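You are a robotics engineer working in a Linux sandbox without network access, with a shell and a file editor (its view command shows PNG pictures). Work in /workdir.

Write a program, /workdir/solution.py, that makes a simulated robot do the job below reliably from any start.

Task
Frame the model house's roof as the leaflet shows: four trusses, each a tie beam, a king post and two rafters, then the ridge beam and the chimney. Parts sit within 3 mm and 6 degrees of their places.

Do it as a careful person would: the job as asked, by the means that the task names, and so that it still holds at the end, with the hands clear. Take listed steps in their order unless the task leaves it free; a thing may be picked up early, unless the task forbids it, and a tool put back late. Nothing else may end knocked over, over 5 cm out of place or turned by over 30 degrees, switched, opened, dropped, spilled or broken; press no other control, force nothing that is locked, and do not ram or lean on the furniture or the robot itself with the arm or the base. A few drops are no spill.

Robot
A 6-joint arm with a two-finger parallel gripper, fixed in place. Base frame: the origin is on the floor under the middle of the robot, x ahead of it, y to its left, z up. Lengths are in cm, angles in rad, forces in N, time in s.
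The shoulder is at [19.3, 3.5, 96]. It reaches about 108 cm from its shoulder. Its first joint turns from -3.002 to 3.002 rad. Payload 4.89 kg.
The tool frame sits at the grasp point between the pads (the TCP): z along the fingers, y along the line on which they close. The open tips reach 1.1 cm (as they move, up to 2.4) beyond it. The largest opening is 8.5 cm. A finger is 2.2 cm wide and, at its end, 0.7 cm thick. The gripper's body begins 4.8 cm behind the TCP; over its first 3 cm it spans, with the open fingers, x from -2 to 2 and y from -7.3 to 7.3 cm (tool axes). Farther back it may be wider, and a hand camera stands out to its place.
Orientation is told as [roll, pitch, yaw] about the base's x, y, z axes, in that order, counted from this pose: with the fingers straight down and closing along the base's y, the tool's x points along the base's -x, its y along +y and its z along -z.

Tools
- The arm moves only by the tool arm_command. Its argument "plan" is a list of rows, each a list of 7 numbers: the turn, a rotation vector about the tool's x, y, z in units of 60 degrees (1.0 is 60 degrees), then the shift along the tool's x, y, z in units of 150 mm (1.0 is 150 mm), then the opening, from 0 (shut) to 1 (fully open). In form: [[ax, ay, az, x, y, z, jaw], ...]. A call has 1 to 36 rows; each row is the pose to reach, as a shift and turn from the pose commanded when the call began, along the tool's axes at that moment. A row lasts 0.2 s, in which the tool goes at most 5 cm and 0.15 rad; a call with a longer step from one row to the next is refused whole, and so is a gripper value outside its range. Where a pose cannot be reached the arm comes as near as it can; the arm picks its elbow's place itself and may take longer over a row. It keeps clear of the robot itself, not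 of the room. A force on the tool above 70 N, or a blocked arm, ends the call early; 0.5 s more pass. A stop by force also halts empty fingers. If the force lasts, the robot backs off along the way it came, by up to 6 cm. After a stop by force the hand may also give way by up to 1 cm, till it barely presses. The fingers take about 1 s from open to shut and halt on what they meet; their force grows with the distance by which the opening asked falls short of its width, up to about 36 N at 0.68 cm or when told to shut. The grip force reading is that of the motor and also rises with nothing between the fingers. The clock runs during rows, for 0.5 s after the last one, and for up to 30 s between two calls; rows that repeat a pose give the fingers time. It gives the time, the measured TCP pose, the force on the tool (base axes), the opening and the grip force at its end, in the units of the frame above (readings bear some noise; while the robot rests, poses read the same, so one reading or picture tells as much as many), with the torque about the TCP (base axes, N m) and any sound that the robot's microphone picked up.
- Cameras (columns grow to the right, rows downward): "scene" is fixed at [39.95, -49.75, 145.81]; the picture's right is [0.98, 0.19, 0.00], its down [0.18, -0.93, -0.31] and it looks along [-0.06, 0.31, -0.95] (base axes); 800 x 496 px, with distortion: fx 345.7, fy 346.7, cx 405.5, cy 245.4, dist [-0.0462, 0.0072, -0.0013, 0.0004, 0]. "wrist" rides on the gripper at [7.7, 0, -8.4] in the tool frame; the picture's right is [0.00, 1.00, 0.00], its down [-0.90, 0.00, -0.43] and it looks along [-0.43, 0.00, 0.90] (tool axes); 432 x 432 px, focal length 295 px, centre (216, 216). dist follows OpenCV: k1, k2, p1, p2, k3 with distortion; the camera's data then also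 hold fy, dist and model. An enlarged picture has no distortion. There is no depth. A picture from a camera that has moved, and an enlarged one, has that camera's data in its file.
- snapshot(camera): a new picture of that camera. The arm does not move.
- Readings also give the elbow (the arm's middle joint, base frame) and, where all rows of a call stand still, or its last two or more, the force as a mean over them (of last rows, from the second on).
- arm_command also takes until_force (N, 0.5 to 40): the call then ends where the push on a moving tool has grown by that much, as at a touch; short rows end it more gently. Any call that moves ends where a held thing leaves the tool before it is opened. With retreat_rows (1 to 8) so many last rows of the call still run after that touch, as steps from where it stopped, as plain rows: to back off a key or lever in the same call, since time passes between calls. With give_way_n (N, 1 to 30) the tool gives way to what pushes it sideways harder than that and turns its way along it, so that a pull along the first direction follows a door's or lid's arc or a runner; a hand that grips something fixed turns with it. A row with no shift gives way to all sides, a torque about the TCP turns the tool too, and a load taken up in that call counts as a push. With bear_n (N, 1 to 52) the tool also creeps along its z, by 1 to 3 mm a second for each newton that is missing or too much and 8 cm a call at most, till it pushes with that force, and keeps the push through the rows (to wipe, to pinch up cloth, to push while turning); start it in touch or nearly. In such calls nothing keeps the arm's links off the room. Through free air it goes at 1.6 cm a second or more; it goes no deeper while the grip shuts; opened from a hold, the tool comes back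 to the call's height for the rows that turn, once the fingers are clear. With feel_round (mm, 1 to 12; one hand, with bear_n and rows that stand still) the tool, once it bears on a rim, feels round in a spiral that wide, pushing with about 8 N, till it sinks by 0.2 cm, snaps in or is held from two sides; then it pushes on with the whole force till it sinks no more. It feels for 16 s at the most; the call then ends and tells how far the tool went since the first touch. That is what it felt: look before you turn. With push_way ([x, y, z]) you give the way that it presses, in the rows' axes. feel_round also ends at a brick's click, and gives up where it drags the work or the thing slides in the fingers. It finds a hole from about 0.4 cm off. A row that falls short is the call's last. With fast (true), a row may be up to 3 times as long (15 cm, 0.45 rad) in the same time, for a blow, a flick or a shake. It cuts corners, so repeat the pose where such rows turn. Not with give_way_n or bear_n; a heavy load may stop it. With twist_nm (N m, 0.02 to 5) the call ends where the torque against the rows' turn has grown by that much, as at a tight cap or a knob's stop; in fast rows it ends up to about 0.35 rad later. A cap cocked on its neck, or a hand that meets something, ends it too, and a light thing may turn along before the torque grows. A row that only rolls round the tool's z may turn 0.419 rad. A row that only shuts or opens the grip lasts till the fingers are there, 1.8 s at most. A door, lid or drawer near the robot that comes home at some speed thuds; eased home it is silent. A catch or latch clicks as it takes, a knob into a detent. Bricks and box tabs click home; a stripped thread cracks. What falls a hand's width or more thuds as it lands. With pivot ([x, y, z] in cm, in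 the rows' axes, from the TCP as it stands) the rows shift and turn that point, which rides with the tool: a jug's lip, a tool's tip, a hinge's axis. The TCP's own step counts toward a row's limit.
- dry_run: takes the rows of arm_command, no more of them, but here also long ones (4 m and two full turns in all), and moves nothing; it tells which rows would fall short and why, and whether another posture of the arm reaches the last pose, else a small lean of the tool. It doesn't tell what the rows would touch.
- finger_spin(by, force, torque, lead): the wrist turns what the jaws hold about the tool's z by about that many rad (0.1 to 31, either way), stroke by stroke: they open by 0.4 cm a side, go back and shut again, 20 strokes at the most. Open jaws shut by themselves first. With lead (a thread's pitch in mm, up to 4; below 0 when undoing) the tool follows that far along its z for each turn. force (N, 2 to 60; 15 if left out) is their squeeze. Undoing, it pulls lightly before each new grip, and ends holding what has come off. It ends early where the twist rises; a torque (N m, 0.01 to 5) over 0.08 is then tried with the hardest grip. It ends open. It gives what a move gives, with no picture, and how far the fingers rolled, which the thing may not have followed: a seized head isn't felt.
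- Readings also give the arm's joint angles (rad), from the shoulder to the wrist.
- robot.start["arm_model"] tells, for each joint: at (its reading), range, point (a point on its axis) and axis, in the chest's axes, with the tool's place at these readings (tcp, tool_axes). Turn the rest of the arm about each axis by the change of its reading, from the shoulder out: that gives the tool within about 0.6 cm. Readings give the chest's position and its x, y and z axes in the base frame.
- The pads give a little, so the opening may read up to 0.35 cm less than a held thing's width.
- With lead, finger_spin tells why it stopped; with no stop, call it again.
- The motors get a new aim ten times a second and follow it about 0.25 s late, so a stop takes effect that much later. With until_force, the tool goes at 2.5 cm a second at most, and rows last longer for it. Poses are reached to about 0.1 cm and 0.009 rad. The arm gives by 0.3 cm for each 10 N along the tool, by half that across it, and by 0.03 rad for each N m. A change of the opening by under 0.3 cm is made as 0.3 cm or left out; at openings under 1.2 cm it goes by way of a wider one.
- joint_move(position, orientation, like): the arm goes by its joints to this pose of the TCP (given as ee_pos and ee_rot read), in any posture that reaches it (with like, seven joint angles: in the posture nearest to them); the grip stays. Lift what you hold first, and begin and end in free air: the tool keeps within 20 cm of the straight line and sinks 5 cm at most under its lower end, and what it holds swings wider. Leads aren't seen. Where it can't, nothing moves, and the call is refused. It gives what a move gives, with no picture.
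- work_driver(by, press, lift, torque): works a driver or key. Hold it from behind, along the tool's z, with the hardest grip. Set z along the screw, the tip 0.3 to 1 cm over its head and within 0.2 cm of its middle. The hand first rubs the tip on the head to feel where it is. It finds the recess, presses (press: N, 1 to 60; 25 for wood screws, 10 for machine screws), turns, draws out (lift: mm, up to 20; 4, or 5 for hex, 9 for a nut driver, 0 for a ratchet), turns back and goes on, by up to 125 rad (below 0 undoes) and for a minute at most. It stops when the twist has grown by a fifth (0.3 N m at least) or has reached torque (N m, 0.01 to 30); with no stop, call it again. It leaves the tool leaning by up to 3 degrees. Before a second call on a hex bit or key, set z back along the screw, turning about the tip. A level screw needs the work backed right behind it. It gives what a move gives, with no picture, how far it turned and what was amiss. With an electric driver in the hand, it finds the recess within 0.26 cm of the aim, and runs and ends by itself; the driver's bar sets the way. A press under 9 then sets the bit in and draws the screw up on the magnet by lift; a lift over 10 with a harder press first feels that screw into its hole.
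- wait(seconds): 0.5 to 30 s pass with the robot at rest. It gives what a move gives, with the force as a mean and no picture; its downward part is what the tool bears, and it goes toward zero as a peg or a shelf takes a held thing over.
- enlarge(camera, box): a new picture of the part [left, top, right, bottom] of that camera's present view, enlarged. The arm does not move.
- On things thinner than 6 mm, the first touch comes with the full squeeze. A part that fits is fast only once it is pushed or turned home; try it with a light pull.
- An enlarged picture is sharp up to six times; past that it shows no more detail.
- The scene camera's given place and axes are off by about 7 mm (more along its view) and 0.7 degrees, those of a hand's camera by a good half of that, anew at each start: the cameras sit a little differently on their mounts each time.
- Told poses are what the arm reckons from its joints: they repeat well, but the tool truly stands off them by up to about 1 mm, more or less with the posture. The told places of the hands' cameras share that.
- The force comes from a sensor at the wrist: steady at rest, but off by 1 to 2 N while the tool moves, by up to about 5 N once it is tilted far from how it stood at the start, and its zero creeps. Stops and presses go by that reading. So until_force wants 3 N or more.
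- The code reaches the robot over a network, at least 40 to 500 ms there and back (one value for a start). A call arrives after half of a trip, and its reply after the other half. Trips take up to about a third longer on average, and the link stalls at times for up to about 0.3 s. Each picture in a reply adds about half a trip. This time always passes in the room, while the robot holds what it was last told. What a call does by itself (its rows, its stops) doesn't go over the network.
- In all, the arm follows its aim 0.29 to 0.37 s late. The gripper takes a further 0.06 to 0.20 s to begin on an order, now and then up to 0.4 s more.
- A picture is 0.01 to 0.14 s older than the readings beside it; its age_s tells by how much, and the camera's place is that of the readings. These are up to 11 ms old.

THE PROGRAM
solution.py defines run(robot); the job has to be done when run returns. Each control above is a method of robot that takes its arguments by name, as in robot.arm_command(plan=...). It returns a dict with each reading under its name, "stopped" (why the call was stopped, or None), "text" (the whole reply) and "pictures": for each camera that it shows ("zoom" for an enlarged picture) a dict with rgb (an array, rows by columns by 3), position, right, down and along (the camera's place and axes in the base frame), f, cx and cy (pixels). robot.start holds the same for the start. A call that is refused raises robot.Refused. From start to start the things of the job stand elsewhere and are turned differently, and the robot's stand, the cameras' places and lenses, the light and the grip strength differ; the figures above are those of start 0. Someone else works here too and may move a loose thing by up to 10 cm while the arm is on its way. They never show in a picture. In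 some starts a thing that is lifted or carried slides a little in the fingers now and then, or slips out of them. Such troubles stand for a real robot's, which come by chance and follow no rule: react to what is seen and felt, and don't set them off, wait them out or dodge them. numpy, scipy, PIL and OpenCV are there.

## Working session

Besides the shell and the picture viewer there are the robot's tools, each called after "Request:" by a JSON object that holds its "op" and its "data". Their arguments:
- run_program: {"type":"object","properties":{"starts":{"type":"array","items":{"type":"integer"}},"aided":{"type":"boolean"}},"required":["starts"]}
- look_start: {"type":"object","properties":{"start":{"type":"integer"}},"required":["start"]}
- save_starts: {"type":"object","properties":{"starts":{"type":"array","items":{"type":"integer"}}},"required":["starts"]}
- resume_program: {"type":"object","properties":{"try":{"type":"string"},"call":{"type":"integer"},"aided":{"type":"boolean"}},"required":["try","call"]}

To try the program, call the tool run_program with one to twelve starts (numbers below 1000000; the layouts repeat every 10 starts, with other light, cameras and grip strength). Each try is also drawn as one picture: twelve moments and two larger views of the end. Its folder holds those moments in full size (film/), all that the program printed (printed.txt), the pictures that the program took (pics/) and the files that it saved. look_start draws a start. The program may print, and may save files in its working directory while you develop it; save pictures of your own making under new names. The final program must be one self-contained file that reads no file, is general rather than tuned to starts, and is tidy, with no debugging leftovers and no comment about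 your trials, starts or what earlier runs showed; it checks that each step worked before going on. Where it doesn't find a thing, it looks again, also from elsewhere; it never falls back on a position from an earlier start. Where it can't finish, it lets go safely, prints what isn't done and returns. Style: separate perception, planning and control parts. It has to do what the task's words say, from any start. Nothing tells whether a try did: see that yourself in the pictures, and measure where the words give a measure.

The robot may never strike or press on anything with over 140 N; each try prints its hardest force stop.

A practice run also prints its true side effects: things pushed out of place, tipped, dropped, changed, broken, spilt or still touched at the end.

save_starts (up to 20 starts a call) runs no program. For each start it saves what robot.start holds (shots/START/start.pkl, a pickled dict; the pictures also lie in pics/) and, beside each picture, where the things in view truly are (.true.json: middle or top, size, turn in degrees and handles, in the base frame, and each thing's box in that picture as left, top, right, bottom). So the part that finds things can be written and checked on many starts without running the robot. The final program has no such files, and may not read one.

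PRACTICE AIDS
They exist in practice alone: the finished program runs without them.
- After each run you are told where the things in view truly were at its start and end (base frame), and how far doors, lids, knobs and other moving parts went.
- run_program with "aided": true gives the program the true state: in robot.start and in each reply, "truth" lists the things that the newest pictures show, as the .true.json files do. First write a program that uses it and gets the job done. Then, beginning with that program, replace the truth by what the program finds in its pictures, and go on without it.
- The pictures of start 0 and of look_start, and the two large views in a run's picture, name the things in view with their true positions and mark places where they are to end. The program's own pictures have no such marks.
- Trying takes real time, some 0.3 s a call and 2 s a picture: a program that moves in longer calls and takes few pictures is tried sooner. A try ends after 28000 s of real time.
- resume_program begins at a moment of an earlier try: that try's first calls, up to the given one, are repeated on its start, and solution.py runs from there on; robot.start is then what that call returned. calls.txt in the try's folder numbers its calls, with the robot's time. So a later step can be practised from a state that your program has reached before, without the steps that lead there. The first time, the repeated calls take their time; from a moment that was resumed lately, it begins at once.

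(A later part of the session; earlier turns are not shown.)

```bash
cd /workdir && cat src/00_head* src/10_geometry* src/20_kit*
```

```text
"""Frames the model house's roof in the leaflet's order.

Four tie beams, four king posts, the four rafters on the chimney's side, the other four, the ridge
beam and the chimney. A part that lies the wrong way for its place is first stood in a square socket
and taken anew.

The file runs from geometry and the kit's drawings over perception, planning and control to the job
itself. Lengths are in cm, angles in rad. A pose is a 4 x 4 matrix.
"""
import contextlib
import copy
import functools
import itertools

import cv2
import numpy as np
from scipy.spatial import ConvexHull, cKDTree
from scipy.spatial.transform import Rotation


# ======================================================================================================
# Geometry
# ======================================================================================================

X, Y, Z = np.eye(3)
DEG = np.pi / 180
inv = np.linalg.inv


def unit(v):
    v = np.asarray(v, float)
    return v / np.maximum(np.linalg.norm(v, axis=-1, keepdims=True), 1e-12)


def pose(rotation=np.eye(3), position=(0, 0, 0)):
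    T = np.eye(4)
    T[:3, :3], T[:3, 3] = rotation, position
    return T


def shift(*position):
    return pose(position=np.ravel(position))


def turn(axis, angle=1.0):
    return pose(cv2.Rodrigues(np.asarray(axis, float) * angle)[0])


def frame(y, z, position=(0, 0, 0)):
    """The pose with this z axis whose y axis lies as near to y as it can."""
    z = unit(z)
    x = unit(np.cross(y, z))
    return pose(np.column_stack([x, np.cross(z, x), z]), position)


def apply(T, points):
    return np.asarray(points, float) @ T[:3, :3].T + T[:3, 3]


def rotation_vector(T):
    return Rotation.from_matrix(T[:3, :3]).as_rotvec()


def apart(A, B):
    """Distance and angle between two poses."""
    cosine = (np.trace(A[:3, :3].T @ B[:3, :3]) - 1) / 2
    return np.linalg.norm(A[:3, 3] - B[:3, 3]), np.arccos(np.clip(cosine, -1, 1))


def blend(A, B, share):
    return pose((A @ turn(rotation_vector(inv(A) @ B), share))[:3, :3], A[:3, 3] + share * (B[:3, 3] - A[:3, 3]))


def box(x0, x1, y0, y1, z0, z1):
    return np.array(list(itertools.product((x0, x1), (y0, y1), (z0, z1))), float)


def prism(outline, half_width):
    """An outline in the x-z plane, drawn out along y."""
    return np.array([(x, y, z) for x, z in outline for y in (-half_width, half_width)], float)


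def rings(x, y, levels, sides=20):
    """A round, upright solid through circles given as (radius, height)."""
    angles = np.arange(sides) * 2 * np.pi / sides
    return np.array([(x + r * np.cos(a), y + r * np.sin(a), z) for r, z in levels for a in angles])


def scattered(points, count):
    """So many of the points, each as far as can be from those before it."""
    distance, chosen = np.linalg.norm(points - points.mean(0), axis=1), []
    for _ in range(count):
        chosen.append(points[distance.argmax()])
        to_last = np.linalg.norm(points - chosen[-1], axis=1)
        distance = np.minimum(distance, to_last) if len(chosen) > 1 else to_last
    return np.array(chosen)


def faces_of(points):
    """Planes (n, d) of a convex hull, with n . p + d <= 0 inside, and its edges as (i, j, n1, n2)."""
    hull = ConvexHull(points)
    edges = {}
    for a, neighbours in enumerate(hull.neighbors):
        for b in neighbours:
            if hull.equations[a, :3] @ hull.equations[b, :3] < 0.9999:
                ends = tuple(sorted(set(hull.simplices[a]) & set(hull.simplices[b])))
                edges[ends] = (*ends, hull.equations[a, :3], hull.equations[b, :3])
    first = np.unique(np.round(hull.equations, 5) + 0.0, axis=0, return_index=True)[1]
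    return hull.equations[first], [edges[key] for key in sorted(edges)]


def steps(a, b, spacing):
    """Evenly spaced points between two points, the ends left out."""
    count = int(np.ceil(np.linalg.norm(b - a) / spacing))
    return a + np.outer((np.arange(count) + 0.5) / count, b - a)


class Shape:
    """A rigid body made of convex blocks and round pegs, with the rims of holes drawn on its faces.

    blocks and pegs are lists of corner points; a rim is (closed outline, normal of its face).
    """

    def __init__(self, blocks, pegs=(), rims=(), spacing=0.23):
        self.hulls = [np.asarray(points, float) for points in (*blocks, *pegs)]
        self.block_count = len(blocks)
        described = [faces_of(points) for points in self.hulls]
        self.planes = [planes for planes, _ in described]
        self.corners = np.vstack(self.hulls)
        self.centre = (self.corners.min(0) + self.corners.max(0)) / 2
        self.radius = np.linalg.norm(self.corners - self.centre, axis=1).max()
        self.balls = np.array([(*p.mean(0), np.linalg.norm(p - p.mean(0), axis=1).max()) for p in self.hulls])
        self.thickness = np.array([np.ptp(points, axis=0).min() for points in self.hulls])
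        self._sample_edges(described, rims, spacing)
        self._sample_surface(described)

    def depth(self, points, skip=None):
        """About the distance of points from the body; below zero inside."""
        found = [(points @ planes[:, :3].T + planes[:, 3]).max(1) for k, planes in enumerate(self.planes) if k != skip]
        return np.min(found, axis=0) if found else np.full(len(points), np.inf)

    def _exposed(self, k, point, normal, other):
        """The normal of the surface that truly meets an edge of block k where a neighbour hides its own."""
        for j, planes in enumerate(self.planes[:self.block_count]):
            height = planes[:, :3] @ point + planes[:, 3]
            through = planes[np.abs(height) < 0.01, :3]
            if j != k and height.max() < 0.01 and len(through) and (through @ normal).min() < -0.99:
                beside = through[(through @ normal > -0.99) & (through @ other > 0.3)]
                return beside[0] if len(beside) else -normal
        return normal

    def _sample_edges(self, described, rims, spacing):
        rows = []
        for k, (points, (_, edges)) in enumerate(zip(self.hulls, described)):
            is_peg = k >= self.block_count
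            for i, j, n1, n2 in edges:
                along = unit(points[j] - points[i])
                for p in steps(points[i], points[j], 0.13 if is_peg else spacing):
                    if is_peg:
                        if p[2] > points[:, 2].min() + 0.01:
                            rows.append((*p, *along, *n1, *n2, PEG, k))
                        continue
                    m1, m2 = self._exposed(k, p, n1, n2), self._exposed(k, p, n2, n1)
                    if m1 @ m2 < 0.99:
                        rows.append((*p, *along, *m1, *m2, CORNER, k))
        for outline, normal in rims:
            for a, b in zip(outline, np.roll(outline, -1, axis=0)):
                rows += [(*p, *unit(b - a), *normal, *normal, RIM, 0) for p in steps(a, b, 0.13)]
        self._edges = np.array(rows)
        self.keep_edges(slice(None))

    def keep_edges(self, which):
        self._edges = self._edges[which]
        self.edge_points, self.edge_along, self.edge_n1, self.edge_n2 = np.split(self._edges[:, :12], 4, axis=1)
        self.edge_kind, self.edge_hull = self._edges[:, 12:].astype(int).T

    def _sample_surface(self, described):
        found, spacing = [], max(0.35, self.radius / 45)
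        for k, (points, (planes, edges)) in enumerate(zip(self.hulls, described)):
            if k >= self.block_count:
                low, high = points.min(0), points.max(0)
                cloud = rings(*(low + high)[:2] / 2, [((high - low)[0] / 2, z) for z in
                                                      np.arange(high[2], low[2], -spacing)], 6)
            else:
                grid = np.stack(np.meshgrid(*[np.arange(a + 0.05, b, spacing) for a, b in
                                              zip(points.min(0), points.max(0))]), -1).reshape(-1, 3)
                height = grid @ planes[:, :3].T + planes[:, 3]
                nearest, below = height.argmax(1), height.max(1)
                skin = (grid - below[:, None] * planes[nearest, :3])[(below < 0) & (below > -spacing)]
                cloud = np.vstack([points, skin, *[steps(points[i], points[j], spacing) for i, j, _, _ in edges]])
            found.append(cloud[self.depth(cloud, skip=k) > -0.02])
        self.surface = np.vstack(found)

    def meet(self, k, eye, rays, inset=0.0):
        """How far along each ray from the eye, in the body's own frame, hull k begins; infinite where it is missed."""
        planes = self.planes[k]
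        rate = rays @ planes[:, :3].T
        meet = -(planes[:, :3] @ eye + planes[:, 3] + inset) / np.where(np.abs(rate) < 1e-9, 1e-9, rate)
        enter = np.where(rate <= -1e-9, meet, 0).max(-1)
        return np.where(enter < np.where(rate > -1e-9, meet, np.inf).min(-1), enter, np.inf)

    def hides(self, T, eye, points):
        """Which of the points this body, standing at T, hides from the eye."""
        back = inv(T)
        eye, points = apply(back, eye), apply(back, points)
        length = np.linalg.norm(points - eye, axis=1)
        rays = (points - eye) / length[:, None]
        to_balls = self.balls[:, :3] - eye
        reach = rays @ to_balls.T
        near = ((to_balls ** 2).sum(1) - reach ** 2 < self.balls[:, 3] ** 2) & (reach - self.balls[:, 3] < length[:, None])
        hidden = np.zeros(len(points), bool)
        for k in np.flatnonzero(near.any(0)):
            which = np.flatnonzero(near[:, k])
            hidden[which] |= self.meet(k, eye, rays[which], 0.015) < length[which] - 0.03
        return hidden


CORNER, PEG, RIM = range(3)


# ======================================================================================================
# The kit: what its pieces look like, how they can rest and where they belong
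# ======================================================================================================

TRUSS_Y = (-9.0, -3.0, 3.0, 9.0)
BASE_TOP, WALL_X, WALL_TOP, WALL_DOWEL_TOP = 1.2, 9.2, 5.2, 7.7
TIE_TOP, RIDGE_HEIGHT = WALL_TOP + 1.4, 1.7
SOCKET_X, SOCKET_TOP, HOLDER_TOP, SOCKET_DEPTH = -12.4, 3.2, 2.0, 2.0
POST_TENON, POST_ARM_TOP, POST_ARM_X, POST_TOP = 1.2, 4.75, 1.8, 8.5
POST_PITCH, STAND_TOP, RACK_PLATE = 4.7, 1.8, 0.6
RAFTER_END, RAFTER_TOP, RAFTER_BLOCK = 4.775, 2.6, 1.6
FOOT_KNEE, HEAD_KNEE = RAFTER_END - 2.1, -RAFTER_END + 1.85
FOOT_HOLE, HEAD_HOLE = RAFTER_END - 1.2, -RAFTER_END + 0.95
RAFTER_RISE = 2 * RAFTER_TOP - RAFTER_BLOCK
RAFTER_SLOPE = np.arctan2(RAFTER_RISE, FOOT_KNEE - HEAD_KNEE)
CHIMNEY_TENON = 1.95
LEAFLET_DEPTH = 14.6


def dowel(x, y, z0, z1, radius=0.27):
    return rings(x, y, [(radius, z0), (radius, z1 - 0.2), (radius - 0.1, z1)])


def round_hole(x, z, side, radius=0.32):
    return rings(x, 0, [(radius, z)], 16), side * Z


def square_hole(x, z, side, half):
    return np.array([(x + a * half, b * half, z) for a, b in ((-1, -1), (1, -1), (1, 1), (-1, 1))]), side * Z


def house_shape():
    """Origin on the table midway between the walls; the chimney's socket lies towards -x."""
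    walls = [box(x - 0.8, x + 0.8, -10.5, 10.5, BASE_TOP, WALL_TOP) for x in (-WALL_X, WALL_X)]
    socket = box(SOCKET_X - 1.7, SOCKET_X + 1.7, -2.2, 2.2, BASE_TOP, SOCKET_TOP)
    dowels = [dowel(x, y, WALL_TOP, WALL_DOWEL_TOP) for x in (-WALL_X, WALL_X) for y in TRUSS_Y]
    return Shape([box(-15, 11.5, -11.5, 11.5, 0, BASE_TOP), *walls, socket], dowels,
                 [square_hole(SOCKET_X, SOCKET_TOP, 1, 0.84)], 0.37)


def tie_shape():
    rims = [rim for s in (1, -1) for rim in (round_hole(-WALL_X, 0.7 * s, s, 0.31), round_hole(WALL_X, 0.7 * s, s, 0.31),
                                             square_hole(0, 0.7 * s, s, 0.41))]
    return Shape([box(-10.4, 10.4, -0.7, 0.7, -0.7, 0.7)], rims=rims, spacing=0.37)


def ridge_shape():
    rims = [round_hole(x, RIDGE_HEIGHT / 2 * s, s, 0.33) for s in (1, -1) for x in TRUSS_Y]
    return Shape([box(-10.8, 10.8, -0.75, 0.75, -RIDGE_HEIGHT / 2, RIDGE_HEIGHT / 2)], rims=rims, spacing=0.37)


def post_shape():
    """Origin at the end of the tenon; the arms reach along x."""
    arms = [prism([(0.74 * s, 2.8), (2.7 * s, 4.1), (2.7 * s, POST_ARM_TOP), (0.74 * s, POST_ARM_TOP)], 0.7)
            for s in (-1, 1)]
    dowels = [dowel(0, 0, POST_TOP, 9.8)] + [dowel(s * POST_ARM_X, 0, POST_ARM_TOP, 5.92) for s in (-1, 1)]
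    return Shape([box(-0.74, 0.74, -0.7, 0.7, POST_TENON, POST_TOP), *arms,
                  box(-0.38, 0.38, -0.38, 0.38, 0, POST_TENON)], dowels)


def rafter_shape():
    """Origin in the middle; the foot, which is the longer block, lies towards +x and -z."""
    low, high, block = -RAFTER_TOP, RAFTER_TOP, RAFTER_BLOCK
    bar = prism([(FOOT_KNEE, low), (FOOT_KNEE, low + block), (HEAD_KNEE, high), (HEAD_KNEE, high - block)], 0.7)
    rims = [round_hole(FOOT_HOLE, low, -1), round_hole(FOOT_HOLE, low + block, 1),
            round_hole(HEAD_HOLE, high, 1), round_hole(HEAD_HOLE, high - block, -1)]
    return Shape([box(FOOT_KNEE, RAFTER_END, -0.7, 0.7, low, low + block), bar,
                  box(-RAFTER_END, HEAD_KNEE, -0.7, 0.7, high - block, high)], rims=rims, spacing=0.19)


def chimney_shape():
    """Origin at the end of the tenon; the broad sides face along x."""
    return Shape([box(-1.38, 1.38, -1.78, 1.78, CHIMNEY_TENON, 12.45), box(-1.6, 1.6, -2, 2, 12.45, 13),
                  box(-0.8, 0.8, -0.8, 0.8, 0, CHIMNEY_TENON)])


def rack_shape():
    pins = [dowel(x, (i - 1.5) * POST_PITCH, z, z + 0.6, 0.2) for i in range(4) for x, z in ((-3.4, RACK_PLATE), (3.95, 4.2))]
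    return Shape([box(-5.03, 5.9, -9.5, 9.5, 0, RACK_PLATE), box(3.16, 4.75, -9.5, 9.5, RACK_PLATE, 4.2)], pins, spacing=0.37)


def stand_shape():
    return Shape([box(-3, 3, -9.5, 9.5, 0, 0.4), box(-2, 2, -9.5, 9.5, 0.4, STAND_TOP)], spacing=0.37)


def holder_shape():
    return Shape([box(-2.2, 2.2, -2.2, 2.2, 0, HOLDER_TOP)], rims=[square_hole(0, HOLDER_TOP, 1, 0.87)])


def leaflet_shape():
    """Origin in the middle of the lower edge; the sheet leans towards +x."""
    sheet = prism([(0, 0.3), (0.3, 0.15), (LEAFLET_DEPTH + 0.3, 27.85), (LEAFLET_DEPTH, 28)], 21)
    return Shape([sheet, box(0.4, LEAFLET_DEPTH, -21, 21, 0, 0.3)], spacing=0.8)


SHAPES = {"house": house_shape(), "tie": tie_shape(), "ridge": ridge_shape(), "post": post_shape(),
          "rafter": rafter_shape(), "chimney": chimney_shape(), "rack": rack_shape(), "stand": stand_shape(),
          "holder": holder_shape(), "leaflet": leaflet_shape()}
COUNTS = {"house": 1, "leaflet": 1, "chimney": 1, "post": 4, "stand": 1, "rack": 2, "holder": 1, "tie": 4, "ridge": 1,
          "rafter": 8}
PARTS = ("tie", "post", "rafter", "ridge", "chimney")


class Body:
    """One thing in the room, or one that rides with the hand. A built-in part has the house as its bearer."""

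    def __init__(self, kind, T, shape=None, rides=False):
        self.kind, self.T, self.shape, self.rides = kind, T, shape or SHAPES[kind], rides
        self.flat, self.merit, self.bearer = True, 1.0, None
        self.sunk, self.examined, self.views = 0.0, False, []

    @property
    def middle(self):
        return apply(self.T, self.shape.centre)

    @property
    def corners(self):
        return apply(self.T, self.shape.corners)


HALF_TURNS = [turn(axis, np.pi) for axis in (Z, X, Y)]
SYMMETRIES = {"tie": HALF_TURNS, "ridge": HALF_TURNS, "post": HALF_TURNS[:1], "chimney": HALF_TURNS[:1], "rafter": []}


class Place:
    """Where a part belongs, in the house's frame.

    The part goes down onto its pegs or into its hole by the depth; till then it keeps off its neighbours by the berth.
    Joints are (point, the place of what it meets there).
    """

    def __init__(self, name, kind, T, depth, joints=(), berth=np.zeros(3)):
        self.name, self.kind, self.depth, self.joints, self.berth = name, kind, depth, joints, berth
        self.T, self.poses = T, [T] + [T @ S for S in SYMMETRIES[kind]]


def leaflet_steps():
    """The places to be filled, step by step."""
    foot_z = TIE_TOP - POST_TENON
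    ties = [Place(f"tie beam {n}", "tie", shift(0, y, TIE_TOP - 0.7), WALL_DOWEL_TOP - WALL_TOP)
            for n, y in enumerate(TRUSS_Y, 1)]
    posts = [Place(f"king post {n}", "post", shift(0, y, foot_z), POST_TENON, [((0, y, TIE_TOP), tie)])
             for n, (y, tie) in enumerate(zip(TRUSS_Y, ties), 1)]
    rafters = [[Place(f"rafter {n} on the {name} side", "rafter",
                      shift(side * (WALL_X - FOOT_HOLE), y, TIE_TOP + RAFTER_TOP) @ turn(Z, np.pi * (side < 0)), 1.2,
                      [((side * WALL_X, y, TIE_TOP), None), ((side * POST_ARM_X, y, foot_z + POST_ARM_TOP + 1), post)],
                      0.4 * side * X)
                for n, (y, post) in enumerate(zip(TRUSS_Y, posts), 1)] for side, name in ((-1, "chimney's"), (1, "far"))]
    ridge = Place("ridge beam", "ridge", shift(0, 0, foot_z + POST_TOP + RIDGE_HEIGHT / 2) @ turn(Z, np.pi / 2), 1.3,
                  [((0, y, foot_z + POST_TOP + 1), post) for y, post in zip(TRUSS_Y, posts)])
    chimney = Place("chimney", "chimney", shift(SOCKET_X, 0, SOCKET_TOP - CHIMNEY_TENON), CHIMNEY_TENON)
    return [ties, posts, *rafters, [ridge], [chimney]]


STEPS = leaflet_steps()
# How each part stands in a square socket, counted from the middle of the socket's floor.
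STANDING = {"rafter": [turn(Y, -s * np.pi / 2) @ shift(s * RAFTER_END, 0, -s * (RAFTER_TOP - RAFTER_BLOCK / 2)) for s in (1, -1)],
            "tie": [turn(Y, -s * np.pi / 2) @ shift(s * 10.4, 0, 0) for s in (1, -1)],
            "ridge": [], "post": [np.eye(4)], "chimney": [np.eye(4)]}
# How far a rafter that stands on its foot or on its head leans over, in the holder and in the house's tighter socket.
LEANS = {("rafter", "holder"): (1.8 * DEG, 4.9 * DEG), ("rafter", "house"): (0.4 * DEG, 3.4 * DEG)}


# The hand, in the tool frame

PAD_THICKNESS = 0.1


def fingertip(gap):
    """How far the tips reach beyond the TCP."""
    return min(2.4, 1.1 + np.sqrt(5.715 ** 2 - (gap / 2 - 0.46) ** 2) - 4.28)


def hand_boxes(gap):
    """Boxes that enclose the hand, as (pose, half sizes); those of the fingers stand on the +y side only."""
    def upright(x, y0, y1, z0, z1):
        return shift(0, (y0 + y1) / 2, (z0 + z1) / 2), np.array([x, (y1 - y0) / 2, (z1 - z0) / 2])

    def link(a, b, x, radius):
        a, b = np.r_[0, a], np.r_[0, b]
        return frame(np.cross(b - a, X), b - a, (a + b) / 2), np.array([x, radius, np.linalg.norm(b - a) / 2 + 0.7 * radius])

    side, tip = gap / 2, fingertip(gap)
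    swing = np.arctan2(3.76, 4.3) - np.arcsin((side - 0.46) / 5.715)
    knuckle = (3.06 + 3.15 * np.cos(swing) + 0.41 * np.sin(swing), -8.32 + 3.15 * np.sin(swing) - 0.41 * np.cos(swing))
    heel, root = (side + 2.55, tip - 5.05), (side + 0.8, tip - 4.45)
    return [upright(1.1, side, side + 0.7, tip - 3.8, tip), upright(1.0, side + 0.7, side + 1.35, tip - 4.4, tip - 0.7),
            link(root, heel, 1.35, 0.65), link(heel, knuckle, 1.4, 0.7), link((1.27, -7.67), root, 1.95, 0.6),
            upright(2.0, -4.0, 4.0, -7.8, -4.8), upright(3.8, -4.3, 4.3, -14.2, -7.4),
            (shift(8.2, 0, -9.5) @ turn(Y, -0.445), np.array([1.8, 1.8, 1.5])),
            (shift(-5.0, 0, -9.6), np.array([1.9, 1.9, 2.1])),
            (shift(5.4, 0, -11.0) @ turn(Y, -0.445), np.array([2.2, 0.7, 0.7]))]


@functools.lru_cache(None)
def hand_shape(gap, margin=0.1):
    corners = [apply(T, box(*np.outer(half + margin, (-1, 1)).ravel())) for T, half in hand_boxes(gap)[:6]]
    return Shape(corners + [points * (1, -1, 1) for points in corners[:5]], spacing=0.5)


def pads_shape(gap):
    """The two fingertips, with only the straight edges that frame their black gripping faces."""
    tip = fingertip(gap)
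    shape = Shape([box(-1.1, 1.1, s * gap / 2, s * (gap / 2 + 0.7), tip - 3.8, tip) for s in (-1, 1)], spacing=0.1)
    x, y, z = shape.edge_points.T
    kept = (np.abs(y) < gap / 2 + 0.01) & (z > tip - 3.3) & ((np.abs(x) < 0.7) | (z < tip - 0.4))
    y += PAD_THICKNESS * np.sign(y) * (x > 1.09)
    shape.keep_edges(kept)
    return shape
```

```bash
cd /workdir && cat src/30_fit* src/32_find*
```

```text
# ======================================================================================================
# Perception: pictures, and laying a drawing over them
# ======================================================================================================

BRIGHTNESS_AND_HUES = np.array([[1 / 3, 1 / 3, 1 / 3], [1, -1, 0], [0.5, 0.5, -1]], np.float32).T
POSTURE_ERROR, BY_PAINT = 0.05, 0.5
FLAT = np.array([1.0, 1.0, 0.001, 0.0001, 0.0001, 0.3])
FREE = np.array([1.0, 1.0, 0.7, 0.25, 0.25, 0.3])


def camera_pose(picture):
    axes = np.column_stack([picture["right"], picture["down"], picture["along"]])
    return pose(Rotation.from_matrix(axes).as_matrix(), picture["position"])


class Lens:
    """What all pictures of the hand camera share: its seat on the tool and the colour that it gives the table."""

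    def __init__(self, picture, tool):
        self.told, self.error = inv(tool) @ camera_pose(picture), np.eye(4)
        self.f, self.size = picture["f"], picture["rgb"].shape[1]
        self.table_colour = None

    @property
    def seat(self):
        return self.told @ self.error

    def pixels(self, points):
        """Where points, given in the tool frame, show in the whole picture or come nearest to it."""
        seen = apply(inv(self.seat), points)
        return np.clip(seen[:, :2] / np.maximum(seen[:, 2:], 1) * self.f + self.size / 2, 0, self.size)


class View:
    """One picture. offset is how far the hand truly stood off its told place."""

    def __init__(self, picture, lens, gap):
        self.lens, self.told, self.offset = lens, camera_pose(picture), np.zeros(3)
        self.rgb, self.f = picture["rgb"], picture["f"]
        self.centre = np.array([picture["cx"], picture["cy"]]) - 0.5
        self.size = np.array(self.rgb.shape[1::-1])
        self.tool, self.gap = self.told @ inv(lens.told), gap
        self.riders = [Body("hand", self.tool, hand_shape(round(gap, 1)), rides=True)]
        self.tones = cv2.GaussianBlur(self.rgb.astype(np.float32), (0, 0), 0.8) @ BRIGHTNESS_AND_HUES
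        self.sketches, self.painted = {}, (None, None)

    @property
    def T(self):
        return self.told @ self.lens.error

    @property
    def paints(self):
        if self.painted[0] is not self.lens.table_colour:
            self.painted = self.lens.table_colour, paint_shares(self.rgb, self.lens.table_colour)
        return self.painted[1]

    def place(self, body):
        """Where the hand, at this picture's posture, would have to reckon the body to be."""
        return body.T if body.rides else shift(-self.offset) @ body.T

    def project(self, points):
        """Pixels and depths of points."""
        seen = apply(inv(self.T), points)
        return seen[..., :2] / np.maximum(seen[..., 2:], 0.01) * self.f + self.centre, seen[..., 2]

    def rays(self, pixels):
        """Directions through pixels, one unit deep."""
        flat = (pixels - self.centre) / self.f
        return np.concatenate([flat, np.ones_like(flat[..., :1])], -1) @ self.T[:3, :3].T

    def shows(self, points, blockers):
        """Which points lie in the picture with nothing in front of them."""
        pixels, depth = self.project(points)
        shown = (pixels > 4).all(1) & (pixels < self.size - 5).all(1) & (depth > 1)
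        eye = self.T[:3, 3]
        for body in blockers if shown.any() else ():
            to_body, which = body.middle - eye, np.flatnonzero(shown)
            if len(which) and (np.linalg.norm(np.cross(unit(points[which] - eye), to_body), axis=1) < body.shape.radius).any():
                shown[which] = ~body.shape.hides(body.T, eye, points[which])
        return shown


class Trace:
    """The edges of one body that one view should show, and where the picture has them."""

    def __init__(self, view, body, others):
        self.view, self.body, shape = view, body, body.shape
        to_eye = apply(inv(body.T), view.T[:3, 3]) - shape.edge_points
        thickness = shape.thickness[shape.edge_hull] * view.f / np.linalg.norm(to_eye, axis=1)
        grazing = np.clip(3 / thickness, 0.06, 0.3) * (shape.edge_kind != PEG)
        one, other = ((unit(to_eye) * normal).sum(1) > grazing for normal in (shape.edge_n1, shape.edge_n2))
        which = np.flatnonzero(np.where(shape.edge_kind == PEG, one != other, one | other))
        blockers = [body] + [b for b in (*view.riders, *others) if b is not body and body.kind != "pads"]
        self.which = which[view.shows(apply(body.T, shape.edge_points[which]), blockers)]
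        self.outline = (one != other)[self.which]
        self.telling = self.outline | (shape.edge_kind[self.which] == RIM)

    def search(self, reach):
        """Looks across each edge, reach cm to either side, for the nearest clear step.

        From afar that is where the body's paint ends, from near by it is any step in tone.
        """
        view, T, shape = self.view, self.view.place(self.body), self.body.shape
        self.points = apply(T, shape.edge_points[self.which])
        self.pixels, depth = view.project(self.points)
        self.scale = view.f / np.maximum(depth, 1)
        along, outward = (view.project(self.points + 0.01 * way[self.which] @ T[:3, :3].T)[0] - self.pixels
                          for way in (shape.edge_along, shape.edge_n1 + shape.edge_n2))
        self.length = np.minimum(1, 100 * np.linalg.norm(along, axis=1) / self.scale)
        along = unit(along)
        self.across = along[:, ::-1] * (1, -1)
        self.across *= np.where((self.across * outward).sum(1) < 0, -1, 1)[:, None]
        self.reach = np.clip(reach * self.scale, 2.0, 60)[:, None]
        span = np.arange(-int(self.reach.max()) - 3, int(self.reach.max()) + 4)
        line = self.pixels[:, None] + span[:, None] * self.across[:, None]

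        def profile(layer, zoom=1.0):
            return sum(cv2.remap(layer, (zoom * (line + side * along[:, None])).astype(np.float32), None, cv2.INTER_LINEAR,
                                 borderMode=cv2.BORDER_REPLICATE) for side in (-1.5, 0, 1.5)) / 3

        if reach > BY_PAINT:
            paint = profile(view.paints[LOOKS[self.body.kind][0]], 0.5)
            painted = (shape.edge_hull == 0) if self.body.kind in TWO_TONED else shape.edge_kind == CORNER
            step = 0.5 * np.maximum(paint[:, :-2] - paint[:, 2:], 0) * (self.outline & painted[self.which])[:, None]
        else:
            tones = profile(view.tones)
            step = np.linalg.norm(tones[:, 2:] - tones[:, :-2], axis=2) / (tones[:, 1:-1, 0] + 30)
        before, here, after, span = step[:, :-2], step[:, 1:-1], step[:, 2:], span[2:-2]
        merit = ((here >= before) & (here > after) & (np.abs(span) <= self.reach)) * np.minimum(here, 0.2)
        best = np.arange(len(merit)), (merit * np.exp(-(span / self.reach) ** 2)).argmax(1)
        before, here, after = before[best], here[best], after[best]
        self.miss = span[best[1]] + np.clip((before - after) / np.minimum(before - 2 * here + after, -1e-9) / 2, -0.5, 0.5)
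        self.clarity = (merit[best] > 0) * here ** 4 / (here ** 4 + 0.07 ** 4)
        return self

    def tally(self):
        """For each kind of edge, how much of it the picture bears out, and how much of it there is."""
        weight = self.search(0.12).length * self.telling
        good = weight * self.clarity / (1 + (self.miss / (1.5 * self.noise)) ** 4)
        return np.array([np.bincount(self.body.shape.edge_kind[self.which], amount, 3) for amount in (good, weight)])

    @property
    def noise(self):
        return np.hypot(0.55, 0.025 * self.scale)


def traces(bodies, views, others):
    found = [Trace(view, body, others) for view in views for body in bodies if not body.rides or body in view.riders]
    return [trace for trace in found if len(trace.which) >= 5]


def fit(spreads, views, others, reaches, axes=np.eye(3), drift=POSTURE_ERROR, lens_spread=None):
    """Moves bodies till their edges lie on those of the pictures; what they bear goes with them.

    spreads tells for each body how far off it may be: three shifts and three turns, in the given axes.
    The views' offsets are found along with them, and so is the camera's seat if it has a lens_spread.
    """
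    bodies, lens = list(spreads), views[0].lens
    standing = [body for body in dict.fromkeys([*bodies, *others]) if not body.rides]
    first_view = 6 * len(bodies)
    first_lens = first_view + 3 * len(views)
    spread = np.concatenate([*spreads.values(), np.full(3 * len(views), drift),
                             np.zeros(6) if lens_spread is None else lens_spread])
    stiffness = 1 / np.maximum(spread, 1e-6) ** 2
    moved, found = np.zeros(len(spread)), None
    moved[first_view:first_lens] = np.ravel([view.offset for view in views]) * (drift > 0)
    for reach in reaches:
        found = found or traces(bodies, views, standing)
        normal, pull = np.diag(stiffness), -stiffness * moved
        for trace in found:
            view, body = trace.search(reach).view, trace.body
            seen = apply(inv(view.T), trace.points)
            slope = np.column_stack([trace.across, -(trace.across * seen[:, :2]).sum(1) / seen[:, 2]]) * trace.scale[:, None]
            world = slope @ view.T[:3, :3].T
            J, slots = [-world * (not body.rides), -slope, -np.cross(seen, slope)], []
            for mover in (body, body.bearer) if body.bearer in spreads else (body,):
                J += [world @ axes, np.cross(trace.points - mover.middle, world) @ axes]
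                slots += [6 * bodies.index(mover) + k for k in range(6)]
            J, slots = np.hstack(J), np.r_[first_view + 3 * views.index(view) + np.arange(3), first_lens + np.arange(6), slots]
            tolerance = np.maximum(trace.noise, trace.reach[:, 0] / (1.5 if reach > BY_PAINT else 3))
            weight = trace.clarity * trace.length / (1 + (trace.miss / tolerance) ** 2) / (2 * trace.noise) ** 2
            normal[np.ix_(slots, slots)] += J.T @ (J * weight[:, None])
            pull[slots] += J.T @ (weight * trace.miss)
        change = np.linalg.solve(normal, pull)
        moved += change
        for body, step in zip(bodies, change[:first_view].reshape(-1, 6)):
            motion = shift(body.middle + axes @ step[:3]) @ turn(axes @ step[3:]) @ shift(-body.middle)
            for carried in [body] + [b for b in standing if b.bearer is body]:
                carried.T = motion @ carried.T
        for view, step in zip(views, change[first_view:first_lens].reshape(-1, 3)):
            view.offset = view.offset + step
        if lens_spread is not None:
            lens.error = lens.error @ shift(change[-6:-3]) @ turn(change[-3:])
        if reach > 0.25:
            found = None


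def agreement(body, views, others):
    """The share of a body's outline that the pictures bear out, and the share of it that they could."""
    good, total = np.sum([np.zeros((2, 3))] + [trace.tally() for trace in traces([body], views, others)], axis=(0, 2))
    return good / max(total, 1e-9), total / (0.25 * (body.shape.edge_kind != PEG).sum())


# ======================================================================================================
# Perception: finding things by their colour
# ======================================================================================================

# Logarithms of red over green, green over blue and brightness, each against the table's; and their spreads.
PAINTS = {"grey": ((0.0, 0.0, -0.1), (0.04, 0.05, 0.22)), "white": ((0.04, 0.09, 0.6), (0.04, 0.06, 0.2)),
          "pale": ((0.13, 0.29, 0.5), (0.035, 0.07, 0.35)), "tan": ((0.26, 0.36, 0.1), (0.04, 0.07, 0.35)),
          "red": ((0.51, 0.41, -0.25), (0.06, 0.07, 0.35)), "brick": ((0.58, 0.22, -0.6), (0.08, 0.05, 0.35)),
          "dark": ((0.3, 0.25, -0.85), (0.08, 0.08, 0.25)), "black": ((0.0, 0.05, -0.9), (0.08, 0.08, 0.3))}
# For each kind: its own paint, the paints of what may be in front of it, and the fineness of the search in cm.
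LOOKS = {"house": ("pale", (), 1.0), "leaflet": ("white", ("pale", "tan", "red", "brick", "dark"), 1.5),
         "chimney": ("brick", ("white",), 0.5), "post": ("dark", ("tan",), 0.4), "stand": ("tan", ("dark",), 0.5),
         "rack": ("tan", ("red",), 0.7), "holder": ("tan", ("red",), 0.4), "tie": ("pale", (), 0.45),
         "ridge": ("white", (), 0.45), "rafter": ("red", (), 0.4), "pads": ("black", (), 0)}
TWO_TONED = ("house", "leaflet", "chimney")
ALSO_PAINTED = {"house": ("white", "tan"), "leaflet": tuple(PAINTS), "chimney": ("red", "dark", "white"),
                "post": ("brick", "red", "tan"), "stand": ("pale",), "rack": ("pale", "dark"),
                "holder": ("pale", "dark"), "tie": ("white", "tan"), "ridge": (), "rafter": ("brick", "dark", "tan"),
                "hand": tuple(PAINTS)}
LONG_AXIS = {"tie": X, "ridge": X, "post": Z, "chimney": Z, "rafter": unit((FOOT_HOLE - HEAD_HOLE, 0, -RAFTER_RISE))}
LOOKALIKES = {"tie": turn(X, np.pi / 2), "ridge": turn(X, np.pi / 2), "rafter": turn(Y, np.pi)}


def log_colours(rgb):
    red, green, blue = np.moveaxis(np.log(np.asarray(rgb, np.float32) + 4), -1, 0)
    return np.stack([red - green, green - blue, green], -1)


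def table_colour(views):
    """The table is the least yellow of the broad, evenly lit stretches below the hand."""
    colours = np.vstack([log_colours(cv2.blur(view.rgb, (5, 5))[:260:4, ::4]).reshape(-1, 3) for view in views])
    colours = colours[np.abs(colours[:, 2] - np.median(colours[:, 2])) < 0.5]
    warmth = colours[:, 0] + colours[:, 1]
    return np.median(colours[warmth < np.percentile(warmth, 25)], axis=0)


def paint_shares(rgb, table):
    """For every second pixel, how likely each paint is."""
    colours = log_colours(cv2.GaussianBlur(rgb, (0, 0), 0.8)[::2, ::2]) - table
    bare = (np.abs(colours) < (0.04, 0.05, 0.4)).all(-1)
    colours[..., 2] -= np.median(colours[bare, 2]) if bare.mean() > 0.1 else 0
    likely = np.array([(1 + (((colours - mean) / spread) ** 2).sum(-1) / 8) ** -5.5 for mean, spread in PAINTS.values()])
    return dict(zip(PAINTS, (likely / (likely.sum(0) + 1e-4)).astype(np.float32)))


def sketch(view, body):
    """The depth of a body at every second pixel of a view; infinite where it is not."""
    T = view.place(body)
    if body not in view.sketches or not np.array_equal(view.sketches[body][0], T):
        depths, back = np.full(view.size[::-1] // 2, np.inf, np.float32), inv(T)
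        for k, corners in enumerate(body.shape.hulls):
            pixels, depth = view.project(apply(T, corners))
            (u0, v0), (u1, v1) = np.clip([pixels.min(0) / 2, pixels.max(0) / 2 + 1], 0, view.size // 2).astype(int)
            if u1 > u0 and v1 > v0 and depth.max() > 1:
                rays = view.rays(2.0 * np.stack(np.meshgrid(np.arange(u0, u1), np.arange(v0, v1)), -1)) @ back[:3, :3].T
                window = depths[v0:v1, u0:u1]
                np.minimum(window, body.shape.meet(k, apply(back, view.T[:3, 3]), rays), out=window)
        view.sketches[body] = T.copy(), depths if np.isfinite(depths).any() else None
    return view.sketches[body][1]


def votes(view, kind, known):
    """Pixel by pixel: how much speaks for an unknown thing of a kind, and the depth at which known things begin."""
    paint, in_front, _ = LOOKS[kind]
    shares = view.paints
    nearest, explained = np.full_like(shares[paint], 999), np.zeros(shares[paint].shape, np.uint8)
    for body in (*known, *view.riders):
        depths = sketch(view, body) if body.kind != "pads" else None
        if depths is not None:
            nearest = np.minimum(nearest, depths)
            if paint in ALSO_PAINTED[body.kind] or paint == LOOKS[body.kind][0]:
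                explained |= np.isfinite(depths)
    share = shares[paint]
    if kind == "ridge":
        width = int(2 * view.f / (view.T[2, 3] - known[0].T[2, 3])) + 2
        share = cv2.morphologyEx(share, cv2.MORPH_TOPHAT, np.ones((width, width)))
    against = 1 - share - 0.8 * sum(shares[other] for other in in_front)
    return share * (1 - cv2.dilate(explained, np.ones((3, 3)))) - 1.3 * against, cv2.erode(nearest, np.ones((3, 3)))


class Volume:
    """A grid of cells over the table that holds the views' mean vote for an unknown thing in each."""

    def __init__(self, views, kind, known, low, high):
        self.cell, self.low = LOOKS[kind][2], np.array(low, float)
        nx, ny, nz = np.ceil((high - self.low) / self.cell).astype(int) + 1
        total, count = np.zeros((2, nz, ny, nx), np.float32)
        for view in views:
            vote, nearest = votes(view, kind, known)
            blur = max(0.3, self.cell * view.f / np.linalg.norm(view.T[2, 3] - low[2]) / 5)
            layers = np.dstack([cv2.GaussianBlur(vote, (0, 0), blur), nearest])
            lens = np.array([[view.f / 2, 0, view.centre[0] / 2], [0, view.f / 2, view.centre[1] / 2], [0, 0, 1]])
            matrix = lens @ (inv(view.T) @ pose(self.cell * np.eye(3), self.low))[:3]
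            slant = (matrix[2, 0] * np.arange(nx) + matrix[2, 1] * np.arange(ny)[:, None]).astype(np.float32)
            for level in range(nz):
                plane = np.column_stack([matrix[:, :2], matrix[:, 3] + level * matrix[:, 2]])
                warped = cv2.warpPerspective(layers, plane, (int(nx), int(ny)), flags=cv2.INTER_NEAREST | cv2.WARP_INVERSE_MAP)
                depth = slant + np.float32(plane[2, 2])
                seen = (depth > 3) & (depth < warped[..., 1] + 1.5 * self.cell)
                total[level] += warped[..., 0] * seen
                count[level] += seen
        self.values = total / (count + 0.4)

    def best(self, cells, attitudes, probes, ring, count):
        """The best poses that put a body's middle in one of the cells, turned by one of the attitudes."""
        pad = int(np.linalg.norm(ring, axis=1).max() / self.cell) + 2
        values = np.pad(self.values, ((1, 1), (pad, pad), (pad, pad)))
        values[0] = -1
        strides = np.array([1, values.shape[2], values.shape[1] * values.shape[2]])
        weights = np.r_[np.full(len(probes), 1 / len(probes)), np.full(len(ring), -0.3 / len(ring))].astype(np.float32)
        offsets = np.round(np.vstack([probes, ring]) @ attitudes.transpose(0, 2, 1) / self.cell) @ strides
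        offsets, starts = offsets.T.astype(np.int32), ((cells + (pad, pad, 1)) @ strides).astype(np.int32)
        score = sum(values.take(starts[:, None] + offsets[k], mode="clip") for k in range(4)).ravel() * weights[0]
        pairs, done = np.arange(len(score)), 4
        for keep, upto in ((150000, 14), (15000, len(weights)), (count, len(weights))):
            if len(pairs) > keep:
                kept = np.argpartition(-score, keep)[:keep]
                pairs, score = pairs[kept], score[kept]
            where, how = np.divmod(pairs, len(attitudes))
            for k in range(done, upto):
                score += weights[k] * values.take(starts[where] + offsets[k, how], mode="clip")
            done = upto
        order = np.argsort(-score)
        return score[order], attitudes[how[order]], self.low + self.cell * cells[where[order]]


@functools.lru_cache(None)
def probes_of(kind):
    """Points, counted from its middle, where a thing shows its own paint; and points around it that do not."""
    shape, cell = SHAPES[kind], LOOKS[kind][2]
    low, high = shape.corners.min(0), shape.corners.max(0)
    cloud = np.random.default_rng(0).uniform(low - 2.5 * cell, high + 2.5 * cell, (60000, 3))
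    depth = shape.depth(cloud)
    inside, around = depth < -min(0.2, cell / 2), (depth > 1.3 * cell) & (depth < 2 * cell)
    x, y, z = cloud.T
    if kind == "house":
        inside &= (z < BASE_TOP) & ((np.abs(x) < WALL_X - 2.5) | (x < SOCKET_X) & (np.abs(y) > 4))
        around = around & (z > 0) & (z < BASE_TOP) | (depth < 0) & (z > WALL_TOP - 1)
    elif kind == "leaflet":
        inside, around = (depth < 0) & (z > 1) & (z < 18), (depth > 2) & (z > 0) & (z < 1) & (x < 0)
    elif kind == "chimney":
        inside &= (z > CHIMNEY_TENON) & (z < 9)
        around &= z < 9
    elif kind not in PARTS:
        inside &= (np.hypot(x, y) > 1.5) | (kind != "holder")
        around &= (z > 0) & (z < high[2])
    return scattered(cloud[inside], 48) - shape.centre, scattered(cloud[around], 48) - shape.centre


@functools.lru_cache(None)
def attitudes_of(kind, any_way):
    """The ways in which a thing may be turned: as it was laid out, or any way at all."""
    step = min(10 * DEG, 1.5 * LOOKS[kind][2] / SHAPES[kind].radius)
    yaws = np.array([turn(Z, yaw)[:3, :3] for yaw in np.arange(0, 2 * np.pi, step)])
    if not any_way:
        return yaws[:len(yaws) // (1 if kind in ("house", "rack", "leaflet") else 2) + 1]
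    axis = LONG_AXIS[kind]
    level = inv(frame(Y, axis) @ turn(Y, -np.pi / 2))
    rolls = {"rafter": np.arange(0, 360, 22.5), "post": np.arange(0, 180, 22.5), "chimney": (0, 45, 90, 135)}.get(kind, (0,))
    pitches = np.arange(0, 60 * DEG, 1.3 * step)
    pitches = np.r_[pitches, -pitches[1:] if axis is Z else [], [] if kind == "rafter" else -np.pi / 2]
    return np.vstack([yaws @ (turn(Y, pitch) @ turn(X, roll * DEG) @ level)[:3, :3] for pitch in pitches for roll in rolls])


def guesses(views, kind, known, low, high, any_way):
    """Poses at which an unknown thing of a kind may stand, in groups of rivals, the likeliest group first."""
    shape, (probes, ring) = SHAPES[kind], probes_of(kind)
    volume = Volume(views, kind, known, low, high)
    levels = np.arange(len(volume.values))
    if not any_way and kind != "house":
        levels = np.round([(shape.centre[2] - shape.corners[:, 2].min() + RACK_PLATE * (kind == "post")) / volume.cell]).astype(int)
    size = 2 * int(min(shape.radius / 2, 1 if kind in LONG_AXIS else 9) / volume.cell) + 1
    height = 0 if any_way else int(np.round(np.median(probes[:, 2]) / volume.cell))
    levels = levels[(levels + height >= 0) & (levels + height < len(volume.values))]
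    promise = np.array([cv2.blur(np.maximum(volume.values[level + height], 0), (size, size)) for level in levels])
    promise -= 0.01 * volume.cell * levels[:, None, None] * any_way
    attitudes = attitudes_of(kind, any_way)
    first = np.argsort(-promise, axis=None)[:min((promise > 0.08).sum(), 8000000 // len(attitudes))]
    if not len(first):
        return
    z, y, x = np.unravel_index(first, promise.shape)
    scores, turns, middles = volume.best(np.column_stack([x, y, levels[z]]), attitudes, probes, ring, 4000)
    points = probes[:24] @ turns.transpose(0, 2, 1) + middles[:, None]
    left = scores > 0.2
    while left.any():
        leader = left.argmax()
        distance = np.linalg.norm(middles - middles[leader], axis=1)
        rivals, group = np.flatnonzero(left & (distance < 2.5) & (scores > 0.7 * scores[leader])), []
        while len(rivals) and len(group) < (6 if any_way else 3):
            group.append(pose(turns[rivals[0]], middles[rivals[0]]) @ shift(-shape.centre))
            taken = cKDTree(probes @ turns[rivals[0]].T + middles[rivals[0]])
            rivals = rivals[taken.query(points[rivals])[0].max(1) > 0.2 * shape.radius ** 0.5 + 2 * volume.cell]
        yield scores[leader], group
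        left &= distance > 2.5
```

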